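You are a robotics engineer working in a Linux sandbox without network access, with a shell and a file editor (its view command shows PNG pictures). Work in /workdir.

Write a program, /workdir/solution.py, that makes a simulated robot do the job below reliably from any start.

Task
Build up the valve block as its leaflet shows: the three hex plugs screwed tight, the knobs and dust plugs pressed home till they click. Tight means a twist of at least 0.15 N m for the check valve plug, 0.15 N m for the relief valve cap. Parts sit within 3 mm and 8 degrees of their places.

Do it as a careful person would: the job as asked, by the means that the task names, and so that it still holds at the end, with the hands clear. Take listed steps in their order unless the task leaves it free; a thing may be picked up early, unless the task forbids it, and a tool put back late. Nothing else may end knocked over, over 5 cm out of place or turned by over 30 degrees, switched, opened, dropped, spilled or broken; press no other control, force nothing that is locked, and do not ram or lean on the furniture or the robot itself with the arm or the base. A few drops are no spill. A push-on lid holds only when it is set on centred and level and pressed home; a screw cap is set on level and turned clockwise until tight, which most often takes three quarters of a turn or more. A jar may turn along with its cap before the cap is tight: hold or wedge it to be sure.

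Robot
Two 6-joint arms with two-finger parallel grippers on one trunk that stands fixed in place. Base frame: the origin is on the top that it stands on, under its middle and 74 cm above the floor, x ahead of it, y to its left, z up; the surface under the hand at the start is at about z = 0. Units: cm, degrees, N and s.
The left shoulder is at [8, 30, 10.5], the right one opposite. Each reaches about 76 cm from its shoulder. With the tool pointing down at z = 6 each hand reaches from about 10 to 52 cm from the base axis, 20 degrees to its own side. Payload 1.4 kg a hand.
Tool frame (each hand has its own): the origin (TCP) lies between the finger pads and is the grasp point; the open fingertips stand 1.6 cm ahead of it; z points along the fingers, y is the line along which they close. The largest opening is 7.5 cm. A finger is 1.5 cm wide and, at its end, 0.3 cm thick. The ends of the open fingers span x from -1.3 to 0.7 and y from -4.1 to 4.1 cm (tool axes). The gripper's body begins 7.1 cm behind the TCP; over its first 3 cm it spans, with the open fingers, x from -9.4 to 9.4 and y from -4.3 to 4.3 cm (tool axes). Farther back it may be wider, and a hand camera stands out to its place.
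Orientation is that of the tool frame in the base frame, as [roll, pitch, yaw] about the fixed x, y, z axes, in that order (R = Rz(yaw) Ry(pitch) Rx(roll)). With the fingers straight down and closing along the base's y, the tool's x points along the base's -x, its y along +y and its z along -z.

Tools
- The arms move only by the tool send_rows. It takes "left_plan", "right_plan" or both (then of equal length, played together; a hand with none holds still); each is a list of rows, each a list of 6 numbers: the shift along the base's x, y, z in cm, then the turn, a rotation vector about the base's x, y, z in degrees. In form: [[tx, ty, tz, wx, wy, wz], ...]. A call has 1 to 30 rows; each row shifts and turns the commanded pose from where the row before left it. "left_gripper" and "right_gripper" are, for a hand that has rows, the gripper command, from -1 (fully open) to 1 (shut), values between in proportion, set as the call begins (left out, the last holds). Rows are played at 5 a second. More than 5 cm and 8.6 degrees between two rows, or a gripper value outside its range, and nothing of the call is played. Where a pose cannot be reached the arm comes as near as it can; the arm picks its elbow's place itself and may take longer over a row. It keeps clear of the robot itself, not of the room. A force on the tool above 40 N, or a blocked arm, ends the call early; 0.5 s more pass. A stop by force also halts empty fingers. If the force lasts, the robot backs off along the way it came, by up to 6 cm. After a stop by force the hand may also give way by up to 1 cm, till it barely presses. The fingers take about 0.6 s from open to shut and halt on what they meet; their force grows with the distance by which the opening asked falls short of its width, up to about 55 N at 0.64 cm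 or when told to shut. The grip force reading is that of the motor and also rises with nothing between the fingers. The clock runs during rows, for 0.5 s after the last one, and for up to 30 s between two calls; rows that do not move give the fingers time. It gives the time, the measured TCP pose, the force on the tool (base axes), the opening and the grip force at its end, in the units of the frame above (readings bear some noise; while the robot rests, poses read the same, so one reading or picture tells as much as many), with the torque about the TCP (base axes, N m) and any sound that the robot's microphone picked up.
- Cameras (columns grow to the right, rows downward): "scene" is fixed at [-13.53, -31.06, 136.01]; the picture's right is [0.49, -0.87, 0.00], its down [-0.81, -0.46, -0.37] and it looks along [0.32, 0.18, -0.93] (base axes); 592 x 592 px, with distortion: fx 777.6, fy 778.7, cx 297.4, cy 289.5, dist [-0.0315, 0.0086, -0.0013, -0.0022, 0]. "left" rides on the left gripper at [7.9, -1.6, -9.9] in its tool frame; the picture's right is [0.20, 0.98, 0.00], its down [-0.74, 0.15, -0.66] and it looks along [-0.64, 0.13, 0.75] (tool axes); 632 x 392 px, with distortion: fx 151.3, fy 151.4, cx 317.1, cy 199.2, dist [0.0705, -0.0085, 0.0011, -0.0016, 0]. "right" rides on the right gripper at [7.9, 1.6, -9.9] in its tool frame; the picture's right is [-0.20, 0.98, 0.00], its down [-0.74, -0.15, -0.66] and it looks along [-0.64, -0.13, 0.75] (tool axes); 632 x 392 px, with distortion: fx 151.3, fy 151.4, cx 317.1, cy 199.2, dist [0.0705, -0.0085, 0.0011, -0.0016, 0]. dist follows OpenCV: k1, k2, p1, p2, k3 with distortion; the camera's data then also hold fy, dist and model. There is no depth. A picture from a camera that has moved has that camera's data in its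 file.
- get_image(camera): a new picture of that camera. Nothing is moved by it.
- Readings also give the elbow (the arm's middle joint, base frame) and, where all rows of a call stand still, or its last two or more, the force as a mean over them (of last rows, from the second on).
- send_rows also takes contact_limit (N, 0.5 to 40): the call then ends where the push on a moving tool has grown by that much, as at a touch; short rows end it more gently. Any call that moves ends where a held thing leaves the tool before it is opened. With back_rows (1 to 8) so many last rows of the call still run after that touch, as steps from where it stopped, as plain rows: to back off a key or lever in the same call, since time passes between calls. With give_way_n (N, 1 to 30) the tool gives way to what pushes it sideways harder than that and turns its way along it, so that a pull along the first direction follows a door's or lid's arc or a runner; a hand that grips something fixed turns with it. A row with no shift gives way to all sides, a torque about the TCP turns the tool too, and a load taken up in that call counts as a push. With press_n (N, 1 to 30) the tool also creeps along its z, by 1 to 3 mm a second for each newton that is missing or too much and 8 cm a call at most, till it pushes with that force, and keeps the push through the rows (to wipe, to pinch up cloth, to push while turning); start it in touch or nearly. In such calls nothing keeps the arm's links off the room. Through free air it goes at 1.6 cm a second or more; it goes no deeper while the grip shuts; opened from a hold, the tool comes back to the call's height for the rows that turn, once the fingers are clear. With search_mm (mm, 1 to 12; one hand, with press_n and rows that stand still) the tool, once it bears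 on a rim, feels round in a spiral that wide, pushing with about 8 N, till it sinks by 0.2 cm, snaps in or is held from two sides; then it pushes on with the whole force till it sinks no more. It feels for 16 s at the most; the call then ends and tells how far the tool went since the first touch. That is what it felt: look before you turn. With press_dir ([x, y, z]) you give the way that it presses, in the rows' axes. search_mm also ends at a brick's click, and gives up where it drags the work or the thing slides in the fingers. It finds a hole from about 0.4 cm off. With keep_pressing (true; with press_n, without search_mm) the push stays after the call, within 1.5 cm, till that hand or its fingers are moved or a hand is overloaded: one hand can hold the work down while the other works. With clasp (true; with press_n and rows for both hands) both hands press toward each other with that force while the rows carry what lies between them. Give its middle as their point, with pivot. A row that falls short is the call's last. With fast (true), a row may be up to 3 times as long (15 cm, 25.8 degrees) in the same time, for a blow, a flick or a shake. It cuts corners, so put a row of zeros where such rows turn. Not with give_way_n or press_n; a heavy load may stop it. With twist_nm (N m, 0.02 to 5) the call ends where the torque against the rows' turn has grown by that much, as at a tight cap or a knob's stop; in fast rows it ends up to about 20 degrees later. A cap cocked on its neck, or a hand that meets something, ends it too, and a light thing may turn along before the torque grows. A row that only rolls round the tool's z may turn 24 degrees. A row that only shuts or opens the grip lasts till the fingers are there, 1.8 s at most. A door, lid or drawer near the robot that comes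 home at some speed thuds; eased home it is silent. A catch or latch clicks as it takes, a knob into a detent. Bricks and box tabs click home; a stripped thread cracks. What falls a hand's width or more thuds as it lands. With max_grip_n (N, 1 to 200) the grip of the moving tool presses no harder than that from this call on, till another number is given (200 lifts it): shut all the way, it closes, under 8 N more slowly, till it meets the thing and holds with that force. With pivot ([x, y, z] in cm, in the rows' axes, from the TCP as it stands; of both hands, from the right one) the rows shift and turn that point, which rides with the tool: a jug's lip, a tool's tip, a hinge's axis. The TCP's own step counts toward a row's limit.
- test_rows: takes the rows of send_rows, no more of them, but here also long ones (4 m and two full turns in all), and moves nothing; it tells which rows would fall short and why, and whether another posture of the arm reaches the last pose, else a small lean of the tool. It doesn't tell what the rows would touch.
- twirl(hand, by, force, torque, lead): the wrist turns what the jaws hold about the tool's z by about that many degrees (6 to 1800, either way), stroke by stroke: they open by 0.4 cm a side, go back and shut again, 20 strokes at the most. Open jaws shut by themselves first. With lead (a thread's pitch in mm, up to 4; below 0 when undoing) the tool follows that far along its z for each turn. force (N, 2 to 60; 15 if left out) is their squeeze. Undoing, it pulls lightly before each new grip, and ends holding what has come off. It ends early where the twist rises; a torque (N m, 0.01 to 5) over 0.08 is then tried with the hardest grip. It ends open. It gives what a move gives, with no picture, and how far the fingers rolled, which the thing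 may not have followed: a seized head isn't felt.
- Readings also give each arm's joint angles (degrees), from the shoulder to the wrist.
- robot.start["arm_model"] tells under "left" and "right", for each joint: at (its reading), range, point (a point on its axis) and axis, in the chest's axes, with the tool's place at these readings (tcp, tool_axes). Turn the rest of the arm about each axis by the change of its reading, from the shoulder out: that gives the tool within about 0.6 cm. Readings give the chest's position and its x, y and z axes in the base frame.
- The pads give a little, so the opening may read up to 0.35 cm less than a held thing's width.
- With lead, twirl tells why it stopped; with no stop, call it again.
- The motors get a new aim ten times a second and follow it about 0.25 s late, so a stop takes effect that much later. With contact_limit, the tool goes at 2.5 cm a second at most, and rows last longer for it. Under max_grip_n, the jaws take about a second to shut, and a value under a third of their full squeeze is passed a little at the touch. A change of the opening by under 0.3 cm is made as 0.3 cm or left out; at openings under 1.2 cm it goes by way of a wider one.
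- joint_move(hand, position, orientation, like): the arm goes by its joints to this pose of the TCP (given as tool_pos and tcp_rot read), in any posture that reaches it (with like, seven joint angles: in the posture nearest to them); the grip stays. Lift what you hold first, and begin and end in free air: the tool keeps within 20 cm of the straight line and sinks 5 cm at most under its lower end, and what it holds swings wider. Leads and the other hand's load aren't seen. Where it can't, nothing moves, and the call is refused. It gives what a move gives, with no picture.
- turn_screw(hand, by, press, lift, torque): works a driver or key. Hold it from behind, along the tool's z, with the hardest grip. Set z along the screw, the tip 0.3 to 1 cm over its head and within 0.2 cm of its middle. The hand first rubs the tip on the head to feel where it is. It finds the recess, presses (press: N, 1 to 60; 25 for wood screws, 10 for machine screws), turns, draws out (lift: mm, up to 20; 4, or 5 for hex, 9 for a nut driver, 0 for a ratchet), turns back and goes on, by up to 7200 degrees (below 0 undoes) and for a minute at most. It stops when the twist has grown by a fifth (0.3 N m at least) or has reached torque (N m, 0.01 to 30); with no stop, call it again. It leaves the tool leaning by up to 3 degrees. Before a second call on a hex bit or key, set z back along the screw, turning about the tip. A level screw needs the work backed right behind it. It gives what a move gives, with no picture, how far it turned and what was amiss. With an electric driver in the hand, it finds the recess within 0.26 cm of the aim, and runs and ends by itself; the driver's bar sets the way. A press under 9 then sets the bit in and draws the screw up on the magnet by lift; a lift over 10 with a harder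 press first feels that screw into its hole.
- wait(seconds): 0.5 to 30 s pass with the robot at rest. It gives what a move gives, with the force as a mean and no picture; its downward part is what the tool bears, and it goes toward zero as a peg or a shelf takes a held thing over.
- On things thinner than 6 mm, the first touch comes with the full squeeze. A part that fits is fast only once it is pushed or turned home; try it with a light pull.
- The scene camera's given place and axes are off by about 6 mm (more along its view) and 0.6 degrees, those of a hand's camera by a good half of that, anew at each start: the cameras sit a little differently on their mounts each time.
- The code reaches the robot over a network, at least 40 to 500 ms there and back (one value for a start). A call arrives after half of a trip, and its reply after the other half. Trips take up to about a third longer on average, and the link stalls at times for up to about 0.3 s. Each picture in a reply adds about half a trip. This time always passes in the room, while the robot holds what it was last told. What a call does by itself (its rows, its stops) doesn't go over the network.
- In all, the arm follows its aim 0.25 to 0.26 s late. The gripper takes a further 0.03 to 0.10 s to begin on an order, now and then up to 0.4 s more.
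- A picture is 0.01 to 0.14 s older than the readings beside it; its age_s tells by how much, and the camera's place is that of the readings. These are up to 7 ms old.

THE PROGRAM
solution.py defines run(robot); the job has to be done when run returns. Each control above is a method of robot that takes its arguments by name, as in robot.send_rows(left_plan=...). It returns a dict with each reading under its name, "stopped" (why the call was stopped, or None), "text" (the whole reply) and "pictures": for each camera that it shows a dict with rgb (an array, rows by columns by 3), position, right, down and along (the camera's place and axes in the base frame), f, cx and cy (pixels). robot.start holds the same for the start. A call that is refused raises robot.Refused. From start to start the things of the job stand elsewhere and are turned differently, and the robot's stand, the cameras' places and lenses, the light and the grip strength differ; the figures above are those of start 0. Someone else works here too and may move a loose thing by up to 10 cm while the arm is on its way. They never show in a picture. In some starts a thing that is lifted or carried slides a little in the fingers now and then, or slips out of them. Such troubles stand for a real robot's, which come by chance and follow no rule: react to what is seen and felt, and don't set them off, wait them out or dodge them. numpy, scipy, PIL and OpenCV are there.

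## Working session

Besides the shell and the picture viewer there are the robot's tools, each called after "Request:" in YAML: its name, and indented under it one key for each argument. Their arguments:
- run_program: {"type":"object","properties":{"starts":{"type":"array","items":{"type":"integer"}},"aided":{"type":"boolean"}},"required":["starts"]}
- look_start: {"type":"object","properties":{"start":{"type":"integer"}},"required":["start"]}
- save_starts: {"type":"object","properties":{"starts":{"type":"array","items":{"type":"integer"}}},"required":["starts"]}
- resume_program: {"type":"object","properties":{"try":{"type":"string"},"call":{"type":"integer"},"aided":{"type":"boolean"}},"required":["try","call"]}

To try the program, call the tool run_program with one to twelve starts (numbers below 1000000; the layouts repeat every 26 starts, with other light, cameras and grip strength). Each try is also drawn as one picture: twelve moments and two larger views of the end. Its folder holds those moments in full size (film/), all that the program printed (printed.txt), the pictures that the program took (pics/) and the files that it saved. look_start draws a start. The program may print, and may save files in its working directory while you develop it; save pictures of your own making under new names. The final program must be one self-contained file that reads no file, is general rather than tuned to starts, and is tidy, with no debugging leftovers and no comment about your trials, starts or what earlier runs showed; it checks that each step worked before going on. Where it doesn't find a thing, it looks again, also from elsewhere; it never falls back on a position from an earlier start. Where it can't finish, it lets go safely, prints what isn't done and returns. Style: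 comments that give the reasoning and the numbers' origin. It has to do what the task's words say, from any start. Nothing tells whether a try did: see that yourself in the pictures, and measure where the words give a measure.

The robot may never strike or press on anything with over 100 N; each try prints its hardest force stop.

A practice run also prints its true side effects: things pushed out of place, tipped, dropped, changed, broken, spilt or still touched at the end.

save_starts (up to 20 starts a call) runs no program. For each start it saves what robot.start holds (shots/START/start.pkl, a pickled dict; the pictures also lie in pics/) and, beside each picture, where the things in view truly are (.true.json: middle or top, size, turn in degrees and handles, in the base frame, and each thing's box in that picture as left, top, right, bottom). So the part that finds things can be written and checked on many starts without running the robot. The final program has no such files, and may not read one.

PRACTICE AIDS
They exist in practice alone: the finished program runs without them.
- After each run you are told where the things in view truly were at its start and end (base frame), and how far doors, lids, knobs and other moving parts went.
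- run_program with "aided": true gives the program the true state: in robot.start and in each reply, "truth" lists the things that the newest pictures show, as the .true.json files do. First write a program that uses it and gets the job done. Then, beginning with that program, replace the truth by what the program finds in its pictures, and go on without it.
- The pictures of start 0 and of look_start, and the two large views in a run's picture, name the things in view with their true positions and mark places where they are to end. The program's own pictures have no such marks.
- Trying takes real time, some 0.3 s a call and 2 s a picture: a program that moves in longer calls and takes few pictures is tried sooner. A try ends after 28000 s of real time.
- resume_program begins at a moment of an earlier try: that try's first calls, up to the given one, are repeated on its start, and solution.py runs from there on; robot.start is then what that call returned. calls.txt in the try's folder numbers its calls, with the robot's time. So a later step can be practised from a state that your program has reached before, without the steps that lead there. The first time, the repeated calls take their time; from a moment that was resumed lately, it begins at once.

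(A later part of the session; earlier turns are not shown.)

```bash
cd /workdir && cat src/60_look.py src/70_handle.py build.sh res.sh dev/harness.py dev/lib.py dev/x.py
```

```text
# ---------------------------------------------------------------------------------------------
# Getting about and getting one's bearings
# ---------------------------------------------------------------------------------------------


def aimed(heading, tilt=0.0, roll=0.0):
    """Tool axes: turned about the vertical, the fingertips tilted away from the hand's camera."""
    heading, tilt, roll = (np.asarray(angle, float)[..., None] for angle in (heading, tilt, roll))
    return turn(heading * UP) @ turn(tilt * [0, -1, 0]) @ turn(roll * [1, 0, 0]) @ DOWN


class Bench:
    """The two arms in their room: how they get about, and how they find out where they are."""

    def __init__(self, robot):
        self.robot = robot
        self.arms = [Arm(robot, "left"), Arm(robot, "right")]
        self.room = Room(self.arms)
        self.sightings = []
        self.views = []
        self.able = []  # the arms that are calibrated

    @property
    def block(self):
        return self.room.block

    def make_room(self, arm):
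        for other in self.arms:
            if other is not arm and np.abs(other.joints - other.home).max() > 6:
                other.follow(self.room.route(other, other.home, other.width), speed=25, rest=1)

    def travel(self, arm, goal, opening=None, rest=4):
        self.make_room(arm)
        path = self.room.route(arm, goal, max(arm.width, opening or 0))
        if not arm.follow(path, speed=15 if arm.load else 25, rest=rest, opening=opening):
            raise Trouble(f"the {arm.hand} arm did not get there")

    def snap(self, arm):
        """A hand's picture, with what its own hand and the rest of the robot hide in it."""
        return self.furnish(arm.picture())

    def furnish(self, view):
        view.hidden = hand_mask(view.arm, view.opening)
        bulks = [[column[4 * (arm is view.arm):] for column in arm.bulk()] for arm in self.arms]
        mast = [np.outer([0, 4, 8, 12, 16, 20], UP), np.array([5.6, 5.6, 3.5, 3.5, 3.5, 3.5])]
        view.bulk = [np.concatenate(column) for column in zip(mast, *bulks)]
        return view

    def lookouts(self, arm, low, high, count=500):
        """Random postures in free air, with the TCP over that part of the bench."""
        random = self.room.random
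        points = np.c_[random.uniform(low, high, (count, 2)), random.uniform(12, 16, count)]
        outward = np.degrees(np.arctan2(*(points - arm.base).T[1::-1]))
        axes = turn(outward[:, None] * UP) @ turn(random.uniform(0, 30, (count, 1)) * [0, -1, 0])
        axes = axes @ aimed(random.uniform(-105, 105, count), 0, random.uniform(-8, 8, count))
        joints, reached = arm.solve(points, axes)
        joints = joints[reached]
        return joints[self.room.clearance(arm, joints, WIDE) > 1.5] if len(joints) else joints

    def sight(self, view, reaches=(4, 2.5, 1.5), spread=(0.15, 0.4)):
        """Fits a hand's view to the block, and learns from it. None if the block is not seen."""
        fitted, agree, share = self.block.fit(view, view.hidden, reaches, spread)
        if agree < 60 or share < 0.5:
            return None
        self.sightings.append((view.arm, view.motors, self.block.local(fitted.eye),
                               self.block.axes.T @ fitted.axes))
        return fitted

    def find_mount(self, arm):
        views = []
        for opening in (WIDE, 0.0, 2.8):
            arm.hold(5, opening)
            views.append(arm.picture())
        fit_mount(arm, views)

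    def calibrate_arm(self, arm):
        """Looks at the block from six unlike postures and fits the joints' offsets to that."""
        middle = self.block.origin[:2]
        postures = self.lookouts(arm, middle - [16, 22], middle + [12, 22], 900)
        hidden = hand_mask(arm, WIDE)
        worth = np.array([self.block.in_sight(view, hidden).sum()
                          / max(norm(view.eye - self.block.origin), 17) ** 2
                          for view in map(arm.view_from, postures)])
        if (worth > 0.2).sum() < 6:
            return False
        postures = postures[worth >= max(0.2, np.sort(worth)[-40:][0])]
        visited, good = [arm.joints], 0
        for _ in range(12):
            apart = np.min([norm((postures - joints) * [1, 1, 1, 1, 1, 0.4])
                            for joints in visited], axis=0)
            goal = postures[apart.argmax() if good else apart.argmin() if len(visited) == 1
                            else self.room.random.integers(len(postures))]
            visited.append(goal)
            self.travel(arm, goal, WIDE)
            view = self.snap(arm)
            self.views.append(view)
            if not (good and self.sight(view, (7, 5, 3, 2, 1.5), (0.5, 1.0))):
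                found = spot_block(view, hidden)
                if found is None:
                    continue
                block, fitted = found
                self.sightings.append((arm, view.motors, block.local(fitted.eye),
                                       block.axes.T @ fitted.axes))
            calibrate(self.arms, self.block, self.sightings)
            good += 1
            if good == 6:
                break
        return good >= 3

    def find_block(self):
        """The block, roughly: from the pictures at hand, or else by looking about."""
        found = spot_block(View(self.robot.start["pictures"]["scene"]))
        for attempt in range(16):
            if found:
                return found[0]
            arm = self.arms[attempt % 2]
            postures = self.lookouts(arm, [14, -40], [30, 40], 200)
            target = [26, (0, -10, 10, -25, -20, 25, 30, -35)[attempt // 2], TOP]
            hidden = hand_mask(arm, WIDE)
            probe = Block(*target[:2], 0)
            worth = [probe.in_sight(view, hidden).sum() / max(norm(view.eye - target), 24) ** 2
                     for view in map(arm.view_from, postures)]
            self.travel(arm, postures[np.argmax(worth)], WIDE)
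            found = spot_block(arm.picture(), hidden)
        raise Trouble("the block was not found")

    def bearings(self):
        for arm in self.arms:
            self.find_mount(arm)
        self.room.block = self.find_block()
        for arm in sorted(self.arms, key=lambda arm: norm(arm.base - self.block.origin)):
            if self.calibrate_arm(arm):
                self.able.append(arm)
        for view in self.views:
            view.eye, view.axes = view.arm.camera(view.motors + view.arm.offsets)
        for arm in self.able:
            arm.tint = bench_tint([view for view in self.views if view.arm is arm], self.block)
        self.views = [view for view in self.views if view.arm in self.able]

    def ground_seen(self, view, hidden, cells):
        """Which cells of the bench a view shows from near enough and steeply enough."""
        way = cells - view.eye
        good = view.holds(cells, 12) & (norm(way) < 33) & (-way[:, 2] > 0.55 * norm(way))
        good &= lookup(hidden, view.pixel(cells)) == 0
        for share in (0.3, 0.65, 1.0):  # the block may be in the way
            point = cells - way * share * (TOP - cells[:, 2:]) / -way[:, 2:]
            good &= (np.abs(self.block.local(point)[:, :2]) > BLOCK_HALF + 0.2).any(1)
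        return good

    def survey(self):
        x, y = np.meshgrid(np.arange(5, 52, 1.5), np.arange(-46, 43, 1.5) + self.block.origin[1])
        cells = np.c_[x.ravel(), y.ravel(), np.ones(x.size)]
        cells = cells[(np.abs(self.block.local(cells)[:, :2]) > BLOCK_HALF + 0.8).any(1)]
        for arm in self.arms:
            cells = cells[norm(cells - arm.base) > 6]
        unseen = np.ones(len(cells), bool)
        hidden = {arm: hand_mask(arm, WIDE, 8) for arm in self.able}
        for view in self.views:
            unseen &= ~self.ground_seen(view, hidden[view.arm], cells)
        nearest = np.array([norm(cells - arm.base) for arm in self.able]).argmin(0)
        for arm in self.able[::-1]:
            self.make_room(arm)
            postures = self.lookouts(arm, cells[:, :2].min(0), cells[:, :2].max(0), 1500)
            sees = np.array([self.ground_seen(arm.view_from(joints), hidden[arm], cells)
                             for joints in postures])
            while True:
                gain = (sees & unseen & (nearest == self.able.index(arm))).sum(1)
                if gain.max() < 3:
                    break
                best = (gain / (norm(postures - arm.joints) + 300)).argmax()
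                self.travel(arm, postures[best], WIDE)
                self.views.append(self.snap(arm))
                unseen &= ~(self.ground_seen(self.views[-1], hidden[arm], cells) | sees[best])
# ---------------------------------------------------------------------------------------------
# Taking a part and bringing it to a place
# ---------------------------------------------------------------------------------------------


def tool_axes(axis, leans, spins):
    """Tool axes that close across a part's axis: leaning about the tool's y, spun about the part."""
    closing = np.cross(UP, axis) if abs(axis[2]) < 0.999 else np.cross(axis, [1.0, 0, 0])
    closing = unit(closing)
    frame = np.array([np.cross(axis, closing), closing, -axis]).T
    leans, spins = (np.asarray(angle, float)[..., None] for angle in (leans, spins))
    return turn(spins * axis) @ frame @ turn(leans * [0, 1, 0])


def held_at(kind, lean, bite):
    """A part in the tool frame, with the fingertips that far past the middle of the grip."""
    axis = turn([0, -lean, 0]) @ [0, 0, -1]
    return Part(kind, [0, 0, TIP - bite] + (kind.length / 2 - kind.hold) * axis, axis)


class Handler(Bench):
    def usable(self, arm, points, axes, opening, skip, rise=3.0):
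        """Joint angles at tool poses and straight above them, and the least gap on the way."""
        gaps = np.full(len(points), -9.0)
        joints = np.zeros((len(points), 2, 6))
        steep = (axes[:, 2, 2] < -0.25) & (np.abs(axes[:, 2, 1]) < 0.65)
        if steep.any():
            low, reached = arm.solve(points[steep], axes[steep])
            high, above = arm.solve(points[steep] + rise * UP, axes[steep], low)
            joints[steep] = np.stack([low, high], 1)
            steep[steep] = reached & above
        if steep.any():
            way = np.concatenate([joints[steep], joints[steep].mean(1, keepdims=True)], 1)
            gaps[steep] = self.room.clearance(arm, way, opening, skip=skip).min(1)
        return joints, gaps

    def put_poses(self, arm, held, target):
        """The postures that bring a held part toward a target pose, spun about its axis.

        They stop where the fingers are just clear of the block.
        """
        lean = np.degrees(np.arctan2(held.axis[0], -held.axis[2]))
        axes = tool_axes(target.axis, lean, np.arange(0, 360, 10))
        points = target.centre - axes @ held.centre
        tips = hand_balls(held.kind.width, arm.side)[:6]
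        lowest = (points[:, None] + tips[:, :3] @ transposed(axes))[..., 2].min() - 0.15
        points[:, 2] += max(self.room.level(target.centre) + 0.1 - lowest, 0)
        joints, gaps = self.usable(arm, points, axes, held.kind.width + 0.6, [target])
        return points, axes, joints, gaps

    def plan_grip(self, part, target, bite=0.5):
        options = []
        opening = part.kind.width + 1.6
        for arm in self.able:
            for lean in (0, -15, 15, -30, 30, -42):
                held = held_at(part.kind, lean, bite)
                axes = tool_axes(part.axis, lean, np.arange(0, 360, 10))
                points = part.centre - axes @ held.centre
                joints, gaps = self.usable(arm, points, axes, opening, [part])
                if gaps.max() < 0.1 or self.put_poses(arm, held, target)[3].max() < 0:
                    continue
                cost = (abs(lean) / 15 - np.minimum(gaps, 0.6) + np.abs(joints[:, 0, 5]) / 100
                        + np.abs(joints[:, 0, 4] - 90) / 60 + norm(part.centre - arm.base) / 30)
                options += [(cost[i], arm, points[i], axes[i], joints[i], held, opening)
                            for i in np.flatnonzero(gaps >= 0.1)]
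        for _, arm, point, axes, joints, held, opening in sorted(options, key=lambda o: o[0])[:60]:
            if norm(point - arm.base) > 19 or arm.can_reach(joints[::-1]):
                return arm, point, axes, joints, held, opening
        raise Trouble(f"no way to take the {part.kind.name}")
#!/bin/bash
# usage: build.sh [dev/expN.py]   (no argument: final program)
cd /workdir
python - "$@" <<'P'
import glob,sys
s='\n\n'.join(open(f).read() for f in sorted(glob.glob('src/*.py')))
if len(sys.argv)>1:
    s=s.replace('def run(robot)','def _run(robot)')+'\n\n'+open('dev/harness.py').read()+'\n\n'+''.join(open(f).read()+'\n' for f in sys.argv[1:])
open('solution.py','w').write(s)
compile(s,'solution.py','exec')
P
#!/bin/bash
# usage: res.sh dev/eN.py run call   (build for resume_program)
cd /workdir; ./build.sh dev/x.py $1; echo "RESUME=('$2',$3)" >> solution.py
# ---- dev harness (not part of the final program)
import pickle as _pickle, traceback as _tb, time as _time, os as _os
np.set_printoptions(linewidth=200,suppress=True,precision=2)
_LOG=[]; _NOTES=[]; _STATE={'calls':0,'pics':0,'truth':None,'time':0}
def note(*a):
    _NOTES.append(f"[{_STATE['calls']} p{_STATE['pics']} {_STATE['time']:.0f}s] "+' '.join(str(np.round(x,2)) if isinstance(x,(float,np.floating,np.ndarray)) else str(x) for x in a))
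class Recorder:
    def __init__(s,r): s._r=r; s.start=r.start; s.Refused=r.Refused
    def __getattr__(s,name):
        if name.startswith('_'): raise AttributeError(name)
        f=getattr(s._r,name)
        def call(**k):
            r=f(**k); _STATE['calls']+=1
            q=dict(r); q['pictures']={c:{a:b for a,b in p.items() if a!='rgb'} for c,p in r.get('pictures',{}).items()}
            if name=='get_image': _STATE['pics']+=1
            if r.get('truth'): _STATE['truth']=r['truth']
            _STATE['time']=r.get('time',_STATE['time']) or _STATE['time']
            _LOG.append((name,k,q)); return r
        return call
_VIEWS=[]
_picture=Arm.picture
def _pic(self):
    v=_picture(self); v.number=_STATE['pics']
    _VIEWS.append(dict(number=v.number,call=_STATE['calls'],hand=self.hand,motors=v.motors.copy(),opening=v.opening,offsets=self.offsets.copy(),mount=self.mount.copy(),eye=v.eye.copy(),axes=v.axes.copy(),truth=_LOG[-1][2].get('truth')))
    return v
Arm.picture=_pic
_EXTRA={}
def _finish(robot):
    st={k:v for k,v in robot.start.items()}
    _pickle.dump(dict(start=st,log=_LOG,views=_VIEWS,extra=_EXTRA),open('log.pkl','wb'))
    open('notes.txt','w').write('\n'.join(_NOTES)+'\n')
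def run(robot):
    r=Recorder(robot); t=_time.process_time()
    try: _main(r)
    except Exception: print(_tb.format_exc()[-1500:]); note(_tb.format_exc())
    print('calls',_STATE['calls'],'pics',_STATE['pics'],'cpu',round(_time.process_time()-t))
    _finish(robot)
_follow=Arm.follow
def _fol(self,path,*a,**k):
    q0=self.joints.copy(); r=_follow(self,path,*a,**k); g=np.asarray(path)[-1]
    _EXTRA.setdefault('moves',[]).append((self.hand,_STATE['calls'],q0,np.asarray(path).copy(),self.joints.copy(),self.leads.copy(),k.get('rest',2)))
    return r
Arm.follow=_fol
# ---- snapshots for resume_program
import types as _types
class _P(_pickle.Pickler):
    def persistent_id(s,o):
        if isinstance(o,Recorder): return ('robot',)
        if isinstance(o,Kind): return ('kind',o.name)
        if isinstance(o,type) and globals().get(o.__name__) is o and o.__module__==Kind.__module__: return ('cls',o.__name__)
    def reducer_override(s,o):
        if type(o).__module__==Kind.__module__ and hasattr(o,'__dict__') and not isinstance(o,(type,_types.FunctionType,Exception)):
            d=dict(o.__dict__)
            if isinstance(o,View): d['cache']={}
            import copyreg
            return (copyreg._reconstructor,(type(o),object,None),d)
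        return NotImplemented
class _U(_pickle.Unpickler):
    def persistent_load(s,p):
        if p[0]=='robot': return s.robot
        if p[0]=='kind': return next(k for k in KINDS if k.name==p[1])
        return globals()[p[1]]
_SAVED={}
def save(job,tag=''):
    n=_STATE['calls']+_STATE.get('base',0)
    _P(open(f'snap_{n}.pkl','wb')).dump((job,_TRUTH)); note('SNAP',n,tag)
def load(robot,run,n):
    u=_U(open(f'/workdir/runs/{run}/snap_{n}.pkl','rb')); u.robot=robot; _STATE['base']=n
    job,t=u.load(); _TRUTH[:]=t; _EXTRA['from']=(run,n); return job
_TRUTH=[]
def keep(b):
    _EXTRA.update(block=(*b.block.origin[:2],b.block.heading),offsets={a.hand:a.offsets for a in b.arms},mount={a.hand:a.mount for a in b.arms},shift={a.hand:a.shift for a in b.arms},tint={a.hand:getattr(a,'tint',None) for a in b.arms})
def truth_parts(b):
    """parts from the truth of all pictures so far, in my frame"""
    off=b.block.origin-[26.3,round(b.block.origin[1]/5)*5,TOP]; T=[]
    for d in _VIEWS:
        for t in d['truth'] or []:
            if not any(t['name']==u['name'] and norm(np.array(t['centre'])-u['centre'])<1 for u in T): T.append(t)
    return T,off
def true_room(b):
    """fills the room's parts from the saved truth (axes of lying parts from the finder)"""
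    old=b.room.parts; b.room.parts=[]
    for t in _TRUTH:
        c=np.array(t['centre']); near=min(old,key=lambda p:norm(p.centre-c))
        ks=[k for k in KINDS if k.name.endswith(t['name'])]
        k=near.kind if near.kind in ks else ks[0]
        b.room.parts.append(Part(k,c,UP if t['tilt']<5 or k is BALL else near.axis))
import glob,sys
_src=''.join(open(f).read()+'\n\n' for f in sorted(glob.glob('/workdir/src/*.py')))
open('/workdir/dev/_all.py','w').write(_src)
from _all import *
from util import mont,pics
import pickle
np.set_printoptions(linewidth=200,suppress=True,precision=2)
def start(s): return pickle.load(open(f'/workdir/shots/{s%26}/start.pkl','rb'))
def rpy(a): return Rotation.from_euler('xyz',a,degrees=True).as_matrix()
import os
class Run:
    def __init__(s,name):
        if isinstance(name,tuple): name=f'{name[0]:03d}_start{name[1]}'
        s.name=name; s.dir=f'/workdir/runs/{name}'; s.__dict__.update(pickle.load(open(s.dir+'/log.pkl','rb')))
        s.files=[f for f in sorted(os.listdir(s.dir+'/pics'),key=lambda f:int(f.split('_')[0])) if f.endswith('.png') and not f.startswith('000_')]
        s.picrep=[e for e in s.log if e[0]=='get_image']; s.files=s.files[len(s.files)-len(s.picrep):]
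        e=s.extra
        while 'from' in e:
            d=pickle.load(open(f"/workdir/runs/{e['from'][0]}/log.pkl",'rb')); s.start=d['start']; e=d['extra']
        s.arms={h:Arm(s,h) for h in('left','right')}
        for h,t in s.extra.get('tint',{}).items(): s.arms[h].tint=t
        if 'offsets' in s.extra:
            for h,a in s.arms.items(): a.offsets=s.extra['offsets'][h]; a.mount=s.extra['mount'][h]; a.shift=s.extra.get('shift',{}).get(h,np.zeros(3))
            s.block=Block(*s.extra['block'])
        s.vd={v['number']:v for v in s.views}
    def rgb(s,n): return np.ascontiguousarray(cv2.imread(s.dir+'/pics/'+s.files[n-1])[:,:,::-1])
    def view(s,n,final=True):
        p=dict(list(s.picrep[n-1][2]['pictures'].values())[0]); p['rgb']=s.rgb(n); v=View(p); v.number=n
        if n in s.vd:
            d=s.vd[n]; v.arm=s.arms[d['hand']]; v.motors=d['motors']; v.opening=d['opening']; v.truth=d['truth']
            v.eye,v.axes=v.arm.camera(v.motors+v.arm.offsets) if final else (d['eye'],d['axes'])
        return v
def crop(v,p,half=2.6,size=110,up=UP):
    """virtual pinhole view centred on p, world-up upright"""
    z=unit(p-v.eye); x=unit(np.cross(z,up)); y=np.cross(z,x); g=np.linspace(-half,half,size)
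    P=p+g[None,:,None]*x+g[:,None,None]*y; px=v.pixel(P).astype(np.float32)
    return cv2.remap(v.rgb,px[...,0],px[...,1],cv2.INTER_CUBIC)
def things(r):
    T=[]
    for d in r.views:
        for t in (d['truth'] or []):
            if not any(t['name']==u['name'] and norm(np.array(t['centre'])-u['centre'])<1 for u in T): T.append(t)
    return T
def bench(r):
    """Bench with the run's final calibration and all views furnished"""
    b=Bench.__new__(Bench); b.arms=list(r.arms.values()); b.room=Room(b.arms); b.room.block=r.block; b.views=[]; b.able=b.arms
    for n,d in r.vd.items():
        last=[e for e in r.log[:d['call']] if 'left_tool_pos' in e[2]]
        for a in b.arms:
            if last: a.read(last[-1][2])
        b.views.append(b.furnish(r.view(n)))
    for a in b.arms: a.tint=bench_tint([v for v in b.views if v.arm is a],r.block)
    return b
RUNS=[(9,4),(9,12)]+[(10,s) for s in (26,34,41,43,45,50)]
class _NoRobot:
    def test_rows(s,**k): return {'text':'ok'}
def snapshot(run,n,cls=None):
    import _all
    class U(pickle.Unpickler):
        def persistent_load(s,p):
            if p[0]=='robot': return _NoRobot()
            if p[0]=='kind': return next(k for k in KINDS if k.name==p[1])
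            return getattr(_all,p[1])
    job,t=U(open(f'/workdir/runs/{run}/snap_{n}.pkl','rb')).load()
    return job,t
def near_truth(p,name):
    T=[t for t in _VIEWS[-1]['truth'] if name.endswith(t['name'])]
    return min(T,key=lambda t:norm(p-t['centre'])) if T else None
def said(r):
    k=[l for l in r['text'].split('\n') if not l.startswith(('left_','right_','time','chest','truth')) and 'joints allow' not in l]
    return (r['stopped'],k)
def take(b,part,target,grip=30,bite=.5,to=0.0):
    arm,p,A,q,held,op=b.plan_grip(part,target,bite)
    b.travel(arm,q[1],op); v=b.snap(arm); t=near_truth(part.centre,part.kind.name)
    if t and 0.5<norm(part.centre-t['centre'])<11:
        note('moved'); part.centre=np.array(t['centre']); return take(b,part,target,grip,bite,to)
    arm.slide(p+0.8*UP,A,speed=6,rest=3); arm.slide(p,A,speed=4,rest=3); m=arm.miss(p,A,[0,0,TIP])[0]; ok=arm.settle(p,A,0.1,height=0.12)
    note('take',part.kind.name,arm.hand,held.axis,m,ok,arm.miss(p,A,[0,0,TIP])[0])
    held=part.seen_from(*arm.pose()); r=arm.hold(7,to,max_grip_n=grip); b.snap(arm) if to else 0; note('  width',arm.width,r[arm.hand+'_grasp_force'],held.centre)
    held.centre[1]=0; arm.load=held; b.room.parts.remove(part)
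    arm.follow(q[1:],speed=6,rest=2); v=b.snap(arm); t=near_truth(part.centre,part.kind.name)
    if t: note('  in hand truth',(np.array(t['centre'])-arm.pose()[0])@arm.pose()[1],t['tilt'],arm.width,'pic',v.number,arm.reply['stopped'],arm.reply[arm.hand+'_grasp_force'])
    return arm
def hover(b,arm,target,up=1.0,off=(0,0,0)):
    P,A,Q,g=b.put_poses(arm,arm.load,target)
    cost=np.where(g<0,np.inf,np.abs(Q[:,0,5])/60+np.abs(Q[:,0,4]-90)/40+norm(Q[:,1]-arm.joints)/300); i=cost.argmin()
    A=A[i]; p=target.centre-A@arm.load.centre; q,ok=arm.solve(p+(up+1.5)*UP,A,Q[i,1]); b.travel(arm,q)
    arm.slide(p+(up+0.5)*UP,A,speed=6,rest=3); v=b.snap(arm); f,n,sh=b.block.fit(v,v.hidden); spot=arm.load.at(0)
    tip=arm.pose()[0]+arm.pose()[1]@spot; err=f.eye+f.axes@v.axes.T@(tip-v.eye)-tip; arm.err=err
    t=near_truth(tip,arm.load.kind.name); c=arm.load.posed(*arm.pose()).centre+err
    p=p-err+off; c0=_STATE['calls']; arm.slide(p+up*UP,A,speed=4,rest=3); ok=arm.settle(p+up*UP,A,0.06,spot)
    note('  hover',n,'err',err,ok,_STATE['calls']-c0,arm.miss(p+up*UP,A,spot)[0],'truth-belief',None if t is None else (t['centre']-c,t['tilt']),'pic',v.number)
    return p,A
def low(b,arm): return b.block.local(arm.load.posed(*arm.pose()).at(0)+arm.err)
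def let_go(b,arm,extra=1.0):
    k=arm.load.kind; arm.hold(4,arm.width+extra,max_grip_n=200); arm.load=None; arm.sink(-2.5,speed=6); p=arm.pose()[0]
    v=b.snap(arm); t=near_truth(p,k.name); note('  truth after',None if t is None else (b.block.local(t['centre']),t['tilt']),'pic',v.number)
def nearest(b,kind): return min((p for p in b.room.parts if p.kind is kind),key=lambda p:norm(p.centre-b.block.origin))
def at(b,kind,bore,end): return Part(kind,b.block.point(bore)+(end+kind.length/2)*UP)
def search(b,arm,bore,n=8,mm=5,**k):
    r=arm.hold(3,press_n=n,search_mm=mm,press_dir=[0,0,-1],**k); arm.lose_command(); note('  search',low(b,arm)-bore,r[arm.hand+'_wrist_force'],said(r))
def resume(robot):
    b=load(robot,*RESUME); b.__class__=Handler
    for a in b.arms:
        if not hasattr(a,'leads'): a.leads=np.array([a.PLAY,-a.PLAY]); a.sure=True
    return b
```

```bash
cd /workdir && cat dev/e9.py dev/e10.py dev/e12.py dev/p2.py dev/zoom.py; ls runs shots | head -80
```

```text
def tr(b,arm,name):
    b.snap(arm); p,A=arm.pose(); t=near_truth(p,name); return (np.array(t['centre'])-p)@A,t['tilt'],t['centre']
def _main(robot):
    b=resume(robot); L,R=b.arms
    V=[[(25,.25,20),(25,.25,8),(25,.35,200),(15,.25,20),(25,.15,20)],
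       [(33,.25,20),(33,.35,10),(20,.3,12),(10,.3,12),(25,.3,30)],
       [(25,.3,12),(25,.25,30),(33,.3,12),(18,.3,12),(25,.15,12)]]
    try:
        for (arm,kind,c),variants in zip([(L,CHECK_RING,[20.8,30.7]),(R,CHECK_RING,[19.1,-31.6]),(R,RELIEF_RING,[30.7,-32.3])],V):
            part=min(b.room.parts,key=lambda p:norm(p.centre[:2]-c)); h=arm.hand; centre=np.r_[c,2.9]; first=True
            for roll,bite,n in variants:
                op=1.6 if roll<30 else 1.4; opts=[]
                for s in (-1,1):
                    A0=tool_axes(UP,0,np.arange(0,360,15)); A=A0@turn([s*roll,0,0])
                    out=unit(-A[:,:,2]*[1,1,0]); P=centre+(kind.radius-0.37)*out-(1.75-bite)*A[:,:,2]
                    q,g=b.usable(arm,P+.3*UP,A,op,[part])
                    opts+=[(abs(q[i,0,5])/60+abs(q[i,0,4]-90)/40+(0 if first else norm(q[i,1]-arm.joints)/10),P[i],A[i],q[i]) for i in np.flatnonzero(g>0.05)]
                for _,p,A,q in sorted(opts,key=lambda o:o[0]):
                    if norm(p-arm.base)>19 or arm.can_reach([q[1],q[0],arm.solve(p-.3*UP,A,q[0])[0]]): break
                first=False; b.travel(arm,q[1],op)
                arm.slide(p+1.2*UP,A,speed=6,rest=3); arm.slide(p+.5*UP,A,speed=4,rest=3); arm.settle(p+.5*UP,A,0.06,height=.15); arm.slide(p,A,speed=2,rest=3,free=False); e0=arm.pose()[0]-p
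                r=arm.hold(7,0.0,max_grip_n=n); w=(arm.width,r[h+'_grasp_force'],e0,arm.pose()[0]-p,r[h+'_wrist_force'][2]); t0=tr(b,arm,kind.name)
                arm.slide(p+2*UP,A,speed=4,rest=3); arm.hold(5); t=tr(b,arm,kind.name)
                note('  ',h,(roll,bite,n),*w,t0[0],'->',arm.width,arm.reply[h+'_grasp_force'],*t,'pic',_STATE['pics'])
                if t[2][2]>3.6:
                    g=np.r_[c,3.4]-A@t[0]; arm.slide(g+.5*UP,A,speed=5,rest=3); arm.settle(g+.5*UP,A,0.07,height=.3); arm.slide(g,A,speed=4,rest=3,free=False)
                arm.hold(5,op,max_grip_n=200); arm.slide(p+2.5*UP,A,speed=6,rest=3); t=tr(b,arm,kind.name); note('       back',t[1:]); centre=np.array(t[2])
                if t[1]>4 or norm(centre[:2]-c)>.5: break
    finally: keep(b)
def _main(robot):
    b=resume(robot); L,R=b.arms; arm=R; h='right'; bore=b.block.point(CHECK_BORES[0])
    try:
        arm.hold(4,4.6,max_grip_n=200); arm.load=None; A0=arm.pose()[1]; z=arm.pose()[0][2]
        A0=tool_axes(UP,0,np.arange(0,360.)); A0=A0[norm(turn_of(A0@arm.pose()[1].T)).argmin()]
        p=np.r_[bore[:2],z]; ang=np.arange(-180,181,10); q=[]; 
        Q,ok=arm.solve(p,turn(ang[:,None]*UP)@A0); g=b.room.clearance(arm,Q,4.6); note(ang[ok&(g>0)],Q[ok,5].round(),z)
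        good=ang[ok&(g>0)]; lo,hi=good.min(),good.max(); hi=hi//60*60; n=min((hi-lo)//30,6); total=0; stop=0
        for stroke in range(8):
            for a in np.arange(0 if stroke==0 else cur,hi+1,60): arm.slide(p,turn(a*UP)@A0,speed=15,rest=0)
            arm.slide(p,turn(hi*UP)@A0,speed=15,rest=3); arm.settle(p,turn(hi*UP)@A0,0.1,height=.15)
            arm.hold(6,0.0,max_grip_n=20); out=[]
            for k in range(1,n+1):
                cur=hi-30*k; A=turn(cur*UP)@A0
                ok=arm.slide(p-.15*UP,A,speed=8,rest=2,free=False,twist_nm=0.3); r=arm.reply
                out.append((r[h+'_torque'][2],round(float(turn_of(A@arm.pose()[1].T)[2]),1),arm.width,round(float(norm(r[h+'_wrist_force'][:2])))))
                if not ok: out.append(said(r)); stop+=1; break
            b.snap(arm); t=near_truth(bore,'check valve plug'); note('stroke',stroke,out,t['yaw'],t['foot_top_z'],arm.pose()[0]-p)
            if stop: save(b,'stop'); break
            arm.hold(4,4.6,max_grip_n=200)
        A=arm.pose()[1]; out=[]
        for k in range(1,9):
            A1=turn(-2*k*UP)@A; ok=arm.slide(p-.15*UP,A1,speed=8,rest=3,free=False); r=arm.reply; b.snap(arm); t=near_truth(bore,'check valve plug')
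            note('  more',2*k,r[h+'_torque'],turn_of(A1@arm.pose()[1].T),arm.width,r[h+'_grasp_force'],t['yaw'],t['foot_top_z'],said(r))
    finally: keep(b)
def _main(robot):
    b=resume(robot); L,R=b.arms; arm=R; bore=SPOOL_BORES[1]; rnd=np.random.default_rng(1)
    for p in b.room.parts:
        if p.kind is KNOB and norm(p.centre[:2]-[32.1,24.3])<2: p.centre[:2]=[37.7,21.7]
    try:
        A=tool_axes(UP,0,np.arange(0,360.,10)); A=A[norm(turn_of(A@arm.pose()[1].T)).argmin()]; spot=arm.load.at(0)
        p=b.block.point(bore)-A@spot-arm.err; good=None
        for k in range(14):
            off=np.r_[[.1,0]+rnd.uniform(-.25,.25,2),0]
            arm.slide(p+off+.6*UP,A,speed=4,rest=3); arm.slide(p+off+.25*UP,A,speed=4,rest=3); arm.settle(p+off+.25*UP,A,0.1,spot); e0=low(b,arm)-bore
            goal=arm.pose(); arm.slide(goal[0]-.9*UP,goal[1],speed=3,rest=3,free=False); e1=low(b,arm)-bore
            note(k,e0,e1,arm.reply['right_wrist_force'])
            if e1[2]<-.45: good=off
        arm.slide(p+good+.6*UP,A,speed=4,rest=3); arm.settle(p+good+.25*UP,A,0.05,spot); arm.slide(p+good-2.5*UP,A,speed=3,rest=3,free=False); note('final',low(b,arm)-bore)
        if low(b,arm)[2]<-2: let_go(b,arm); t=near_truth(b.block.point(bore),'valve spool'); b.room.parts.append(Part(SPOOL,t['centre'])); save(b,'spool in')
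        else: return
        def press(arm,p,A,bore):
            for d in (.5,1,1.5,2,3,4):
                ok=arm.slide(p-d*UP,A,speed=3,rest=2,free=False); note('   press',d,low(b,arm)-bore,arm.reply[arm.hand+'_wrist_force'],arm.width,said(arm.reply))
                if not ok or said(arm.reply)[1]: break
            b.snap(arm); note(near_truth(b.block.point(bore),arm.load.kind.name),near_truth(b.block.point(bore),'valve spool'))
            arm.slide(p,A,speed=4,rest=3,free=False)
        bore=PORTS['blue']; part=Part(DUST_PLUGS['blue'],[15.7,7.4,1.15]); b.room.parts=[x for x in b.room.parts if norm(x.centre-part.centre)>1]+[part]
        tg=at(b,part.kind,bore,-0.85); arm=take(b,part,tg,40); p,A=hover(b,arm,tg,1.1); press(arm,p,A,bore); let_go(b,arm); save(b,'dust')
        for bore in SPOOL_BORES:
            tg=at(b,KNOB,bore,2.9); part=min((x for x in b.room.parts if x.kind is KNOB),key=lambda x:norm(x.centre-tg.centre))
            keepp=b.room.parts; sp=min(keepp,key=lambda x:norm(x.centre-tg.centre)); keepp.remove(sp)
            arm=take(b,part,tg,40); p,A=hover(b,arm,tg,1.5); save(b,'knob over'); press(arm,p+.5*UP,A,bore); let_go(b,arm); keepp.append(sp); save(b,'knob')
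    finally: keep(b)
from lib import *
import time
for rn in RUNS:
    r=Run(rn); b=bench(r); V=[v for v in b.views if v.opening>7]; t0=time.time(); find_furniture(b.room,V); t1=time.time()
    hd=lambda A:round(float(np.degrees(np.arctan2(A[1,0],A[0,0]))),1)
    print(rn,[(r.block.local(c)[:2].round(1).tolist(),hd(A)) for c,A,h in b.room.trays+b.room.kit[:1]+b.room.leaflets[:1]])
    F=Finder(b.room); F.look_in_trays(V); F.discover(V,V); print('   time',round(t1-t0,1),round(time.time()-t1,1),len(b.room.parts))
    T=things(r); off=np.array([26.3,round(r.block.origin[1]/5)*5,TOP]); used=set()
    for p in b.room.parts:
        c=r.block.local(p.centre)+off; t=min(T,key=lambda t:norm(c-t['centre'])); d=c-t['centre']; tilt=round(np.degrees(np.arccos(p.axis[2])))
        if norm(d)<1.5:
            used.add(id(t)); ok=p.kind.name.endswith(t['name']) and (abs(tilt-t['tilt'])<10 or p.kind is BALL)
            if not ok or norm(d)>.45 or p.match<.45: print('     ' if ok else '  BAD',p.kind.name,tilt,'|',t['name'],t['tilt'],d,round(p.match,2),round(p.gain,2),p.looks)
        else: print('  extra',p.kind.name,tilt,c,round(p.match,2),round(p.gain,2),p.looks)
    for t in T:
        if id(t) not in used: print('  MISSED',t['name'],t['centre'])
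from lib import *
import sys
def zoom(rn,ns,cols=6,k=2.0,box=(115,235,265,375)):
    r=Run(rn); mont([cv2.resize(r.rgb(n)[box[0]:box[1],box[2]:box[3]],None,fx=k,fy=k,interpolation=cv2.INTER_CUBIC) for n in ns if n<=len(r.files)],cols,'../v/a.png',1,ns)
if __name__=='__main__': zoom((int(sys.argv[1]),int(sys.argv[2])),eval(sys.argv[3]))
runs:
002_start1
004_start0
005_start0
006_start0
006_start7
007_start0
008_start17
009_start0
009_start12
009_start4
010_start26
010_start27
010_start31
010_start34
010_start41
010_start43
010_start45
010_start50
011_start0
011_start3
012_start3
013_start3
014_start3
015_start3
016_start3
017_start3
018_start3
019_start3
020_start3
021_start3
022_start3
023_start3
024_start3
025_start3
026_start3

shots:
0
1
10
11
12
13
14
15
16
17
18
19
2
20
21
22
23
24
25
3
4
5
6
7
8
9
```

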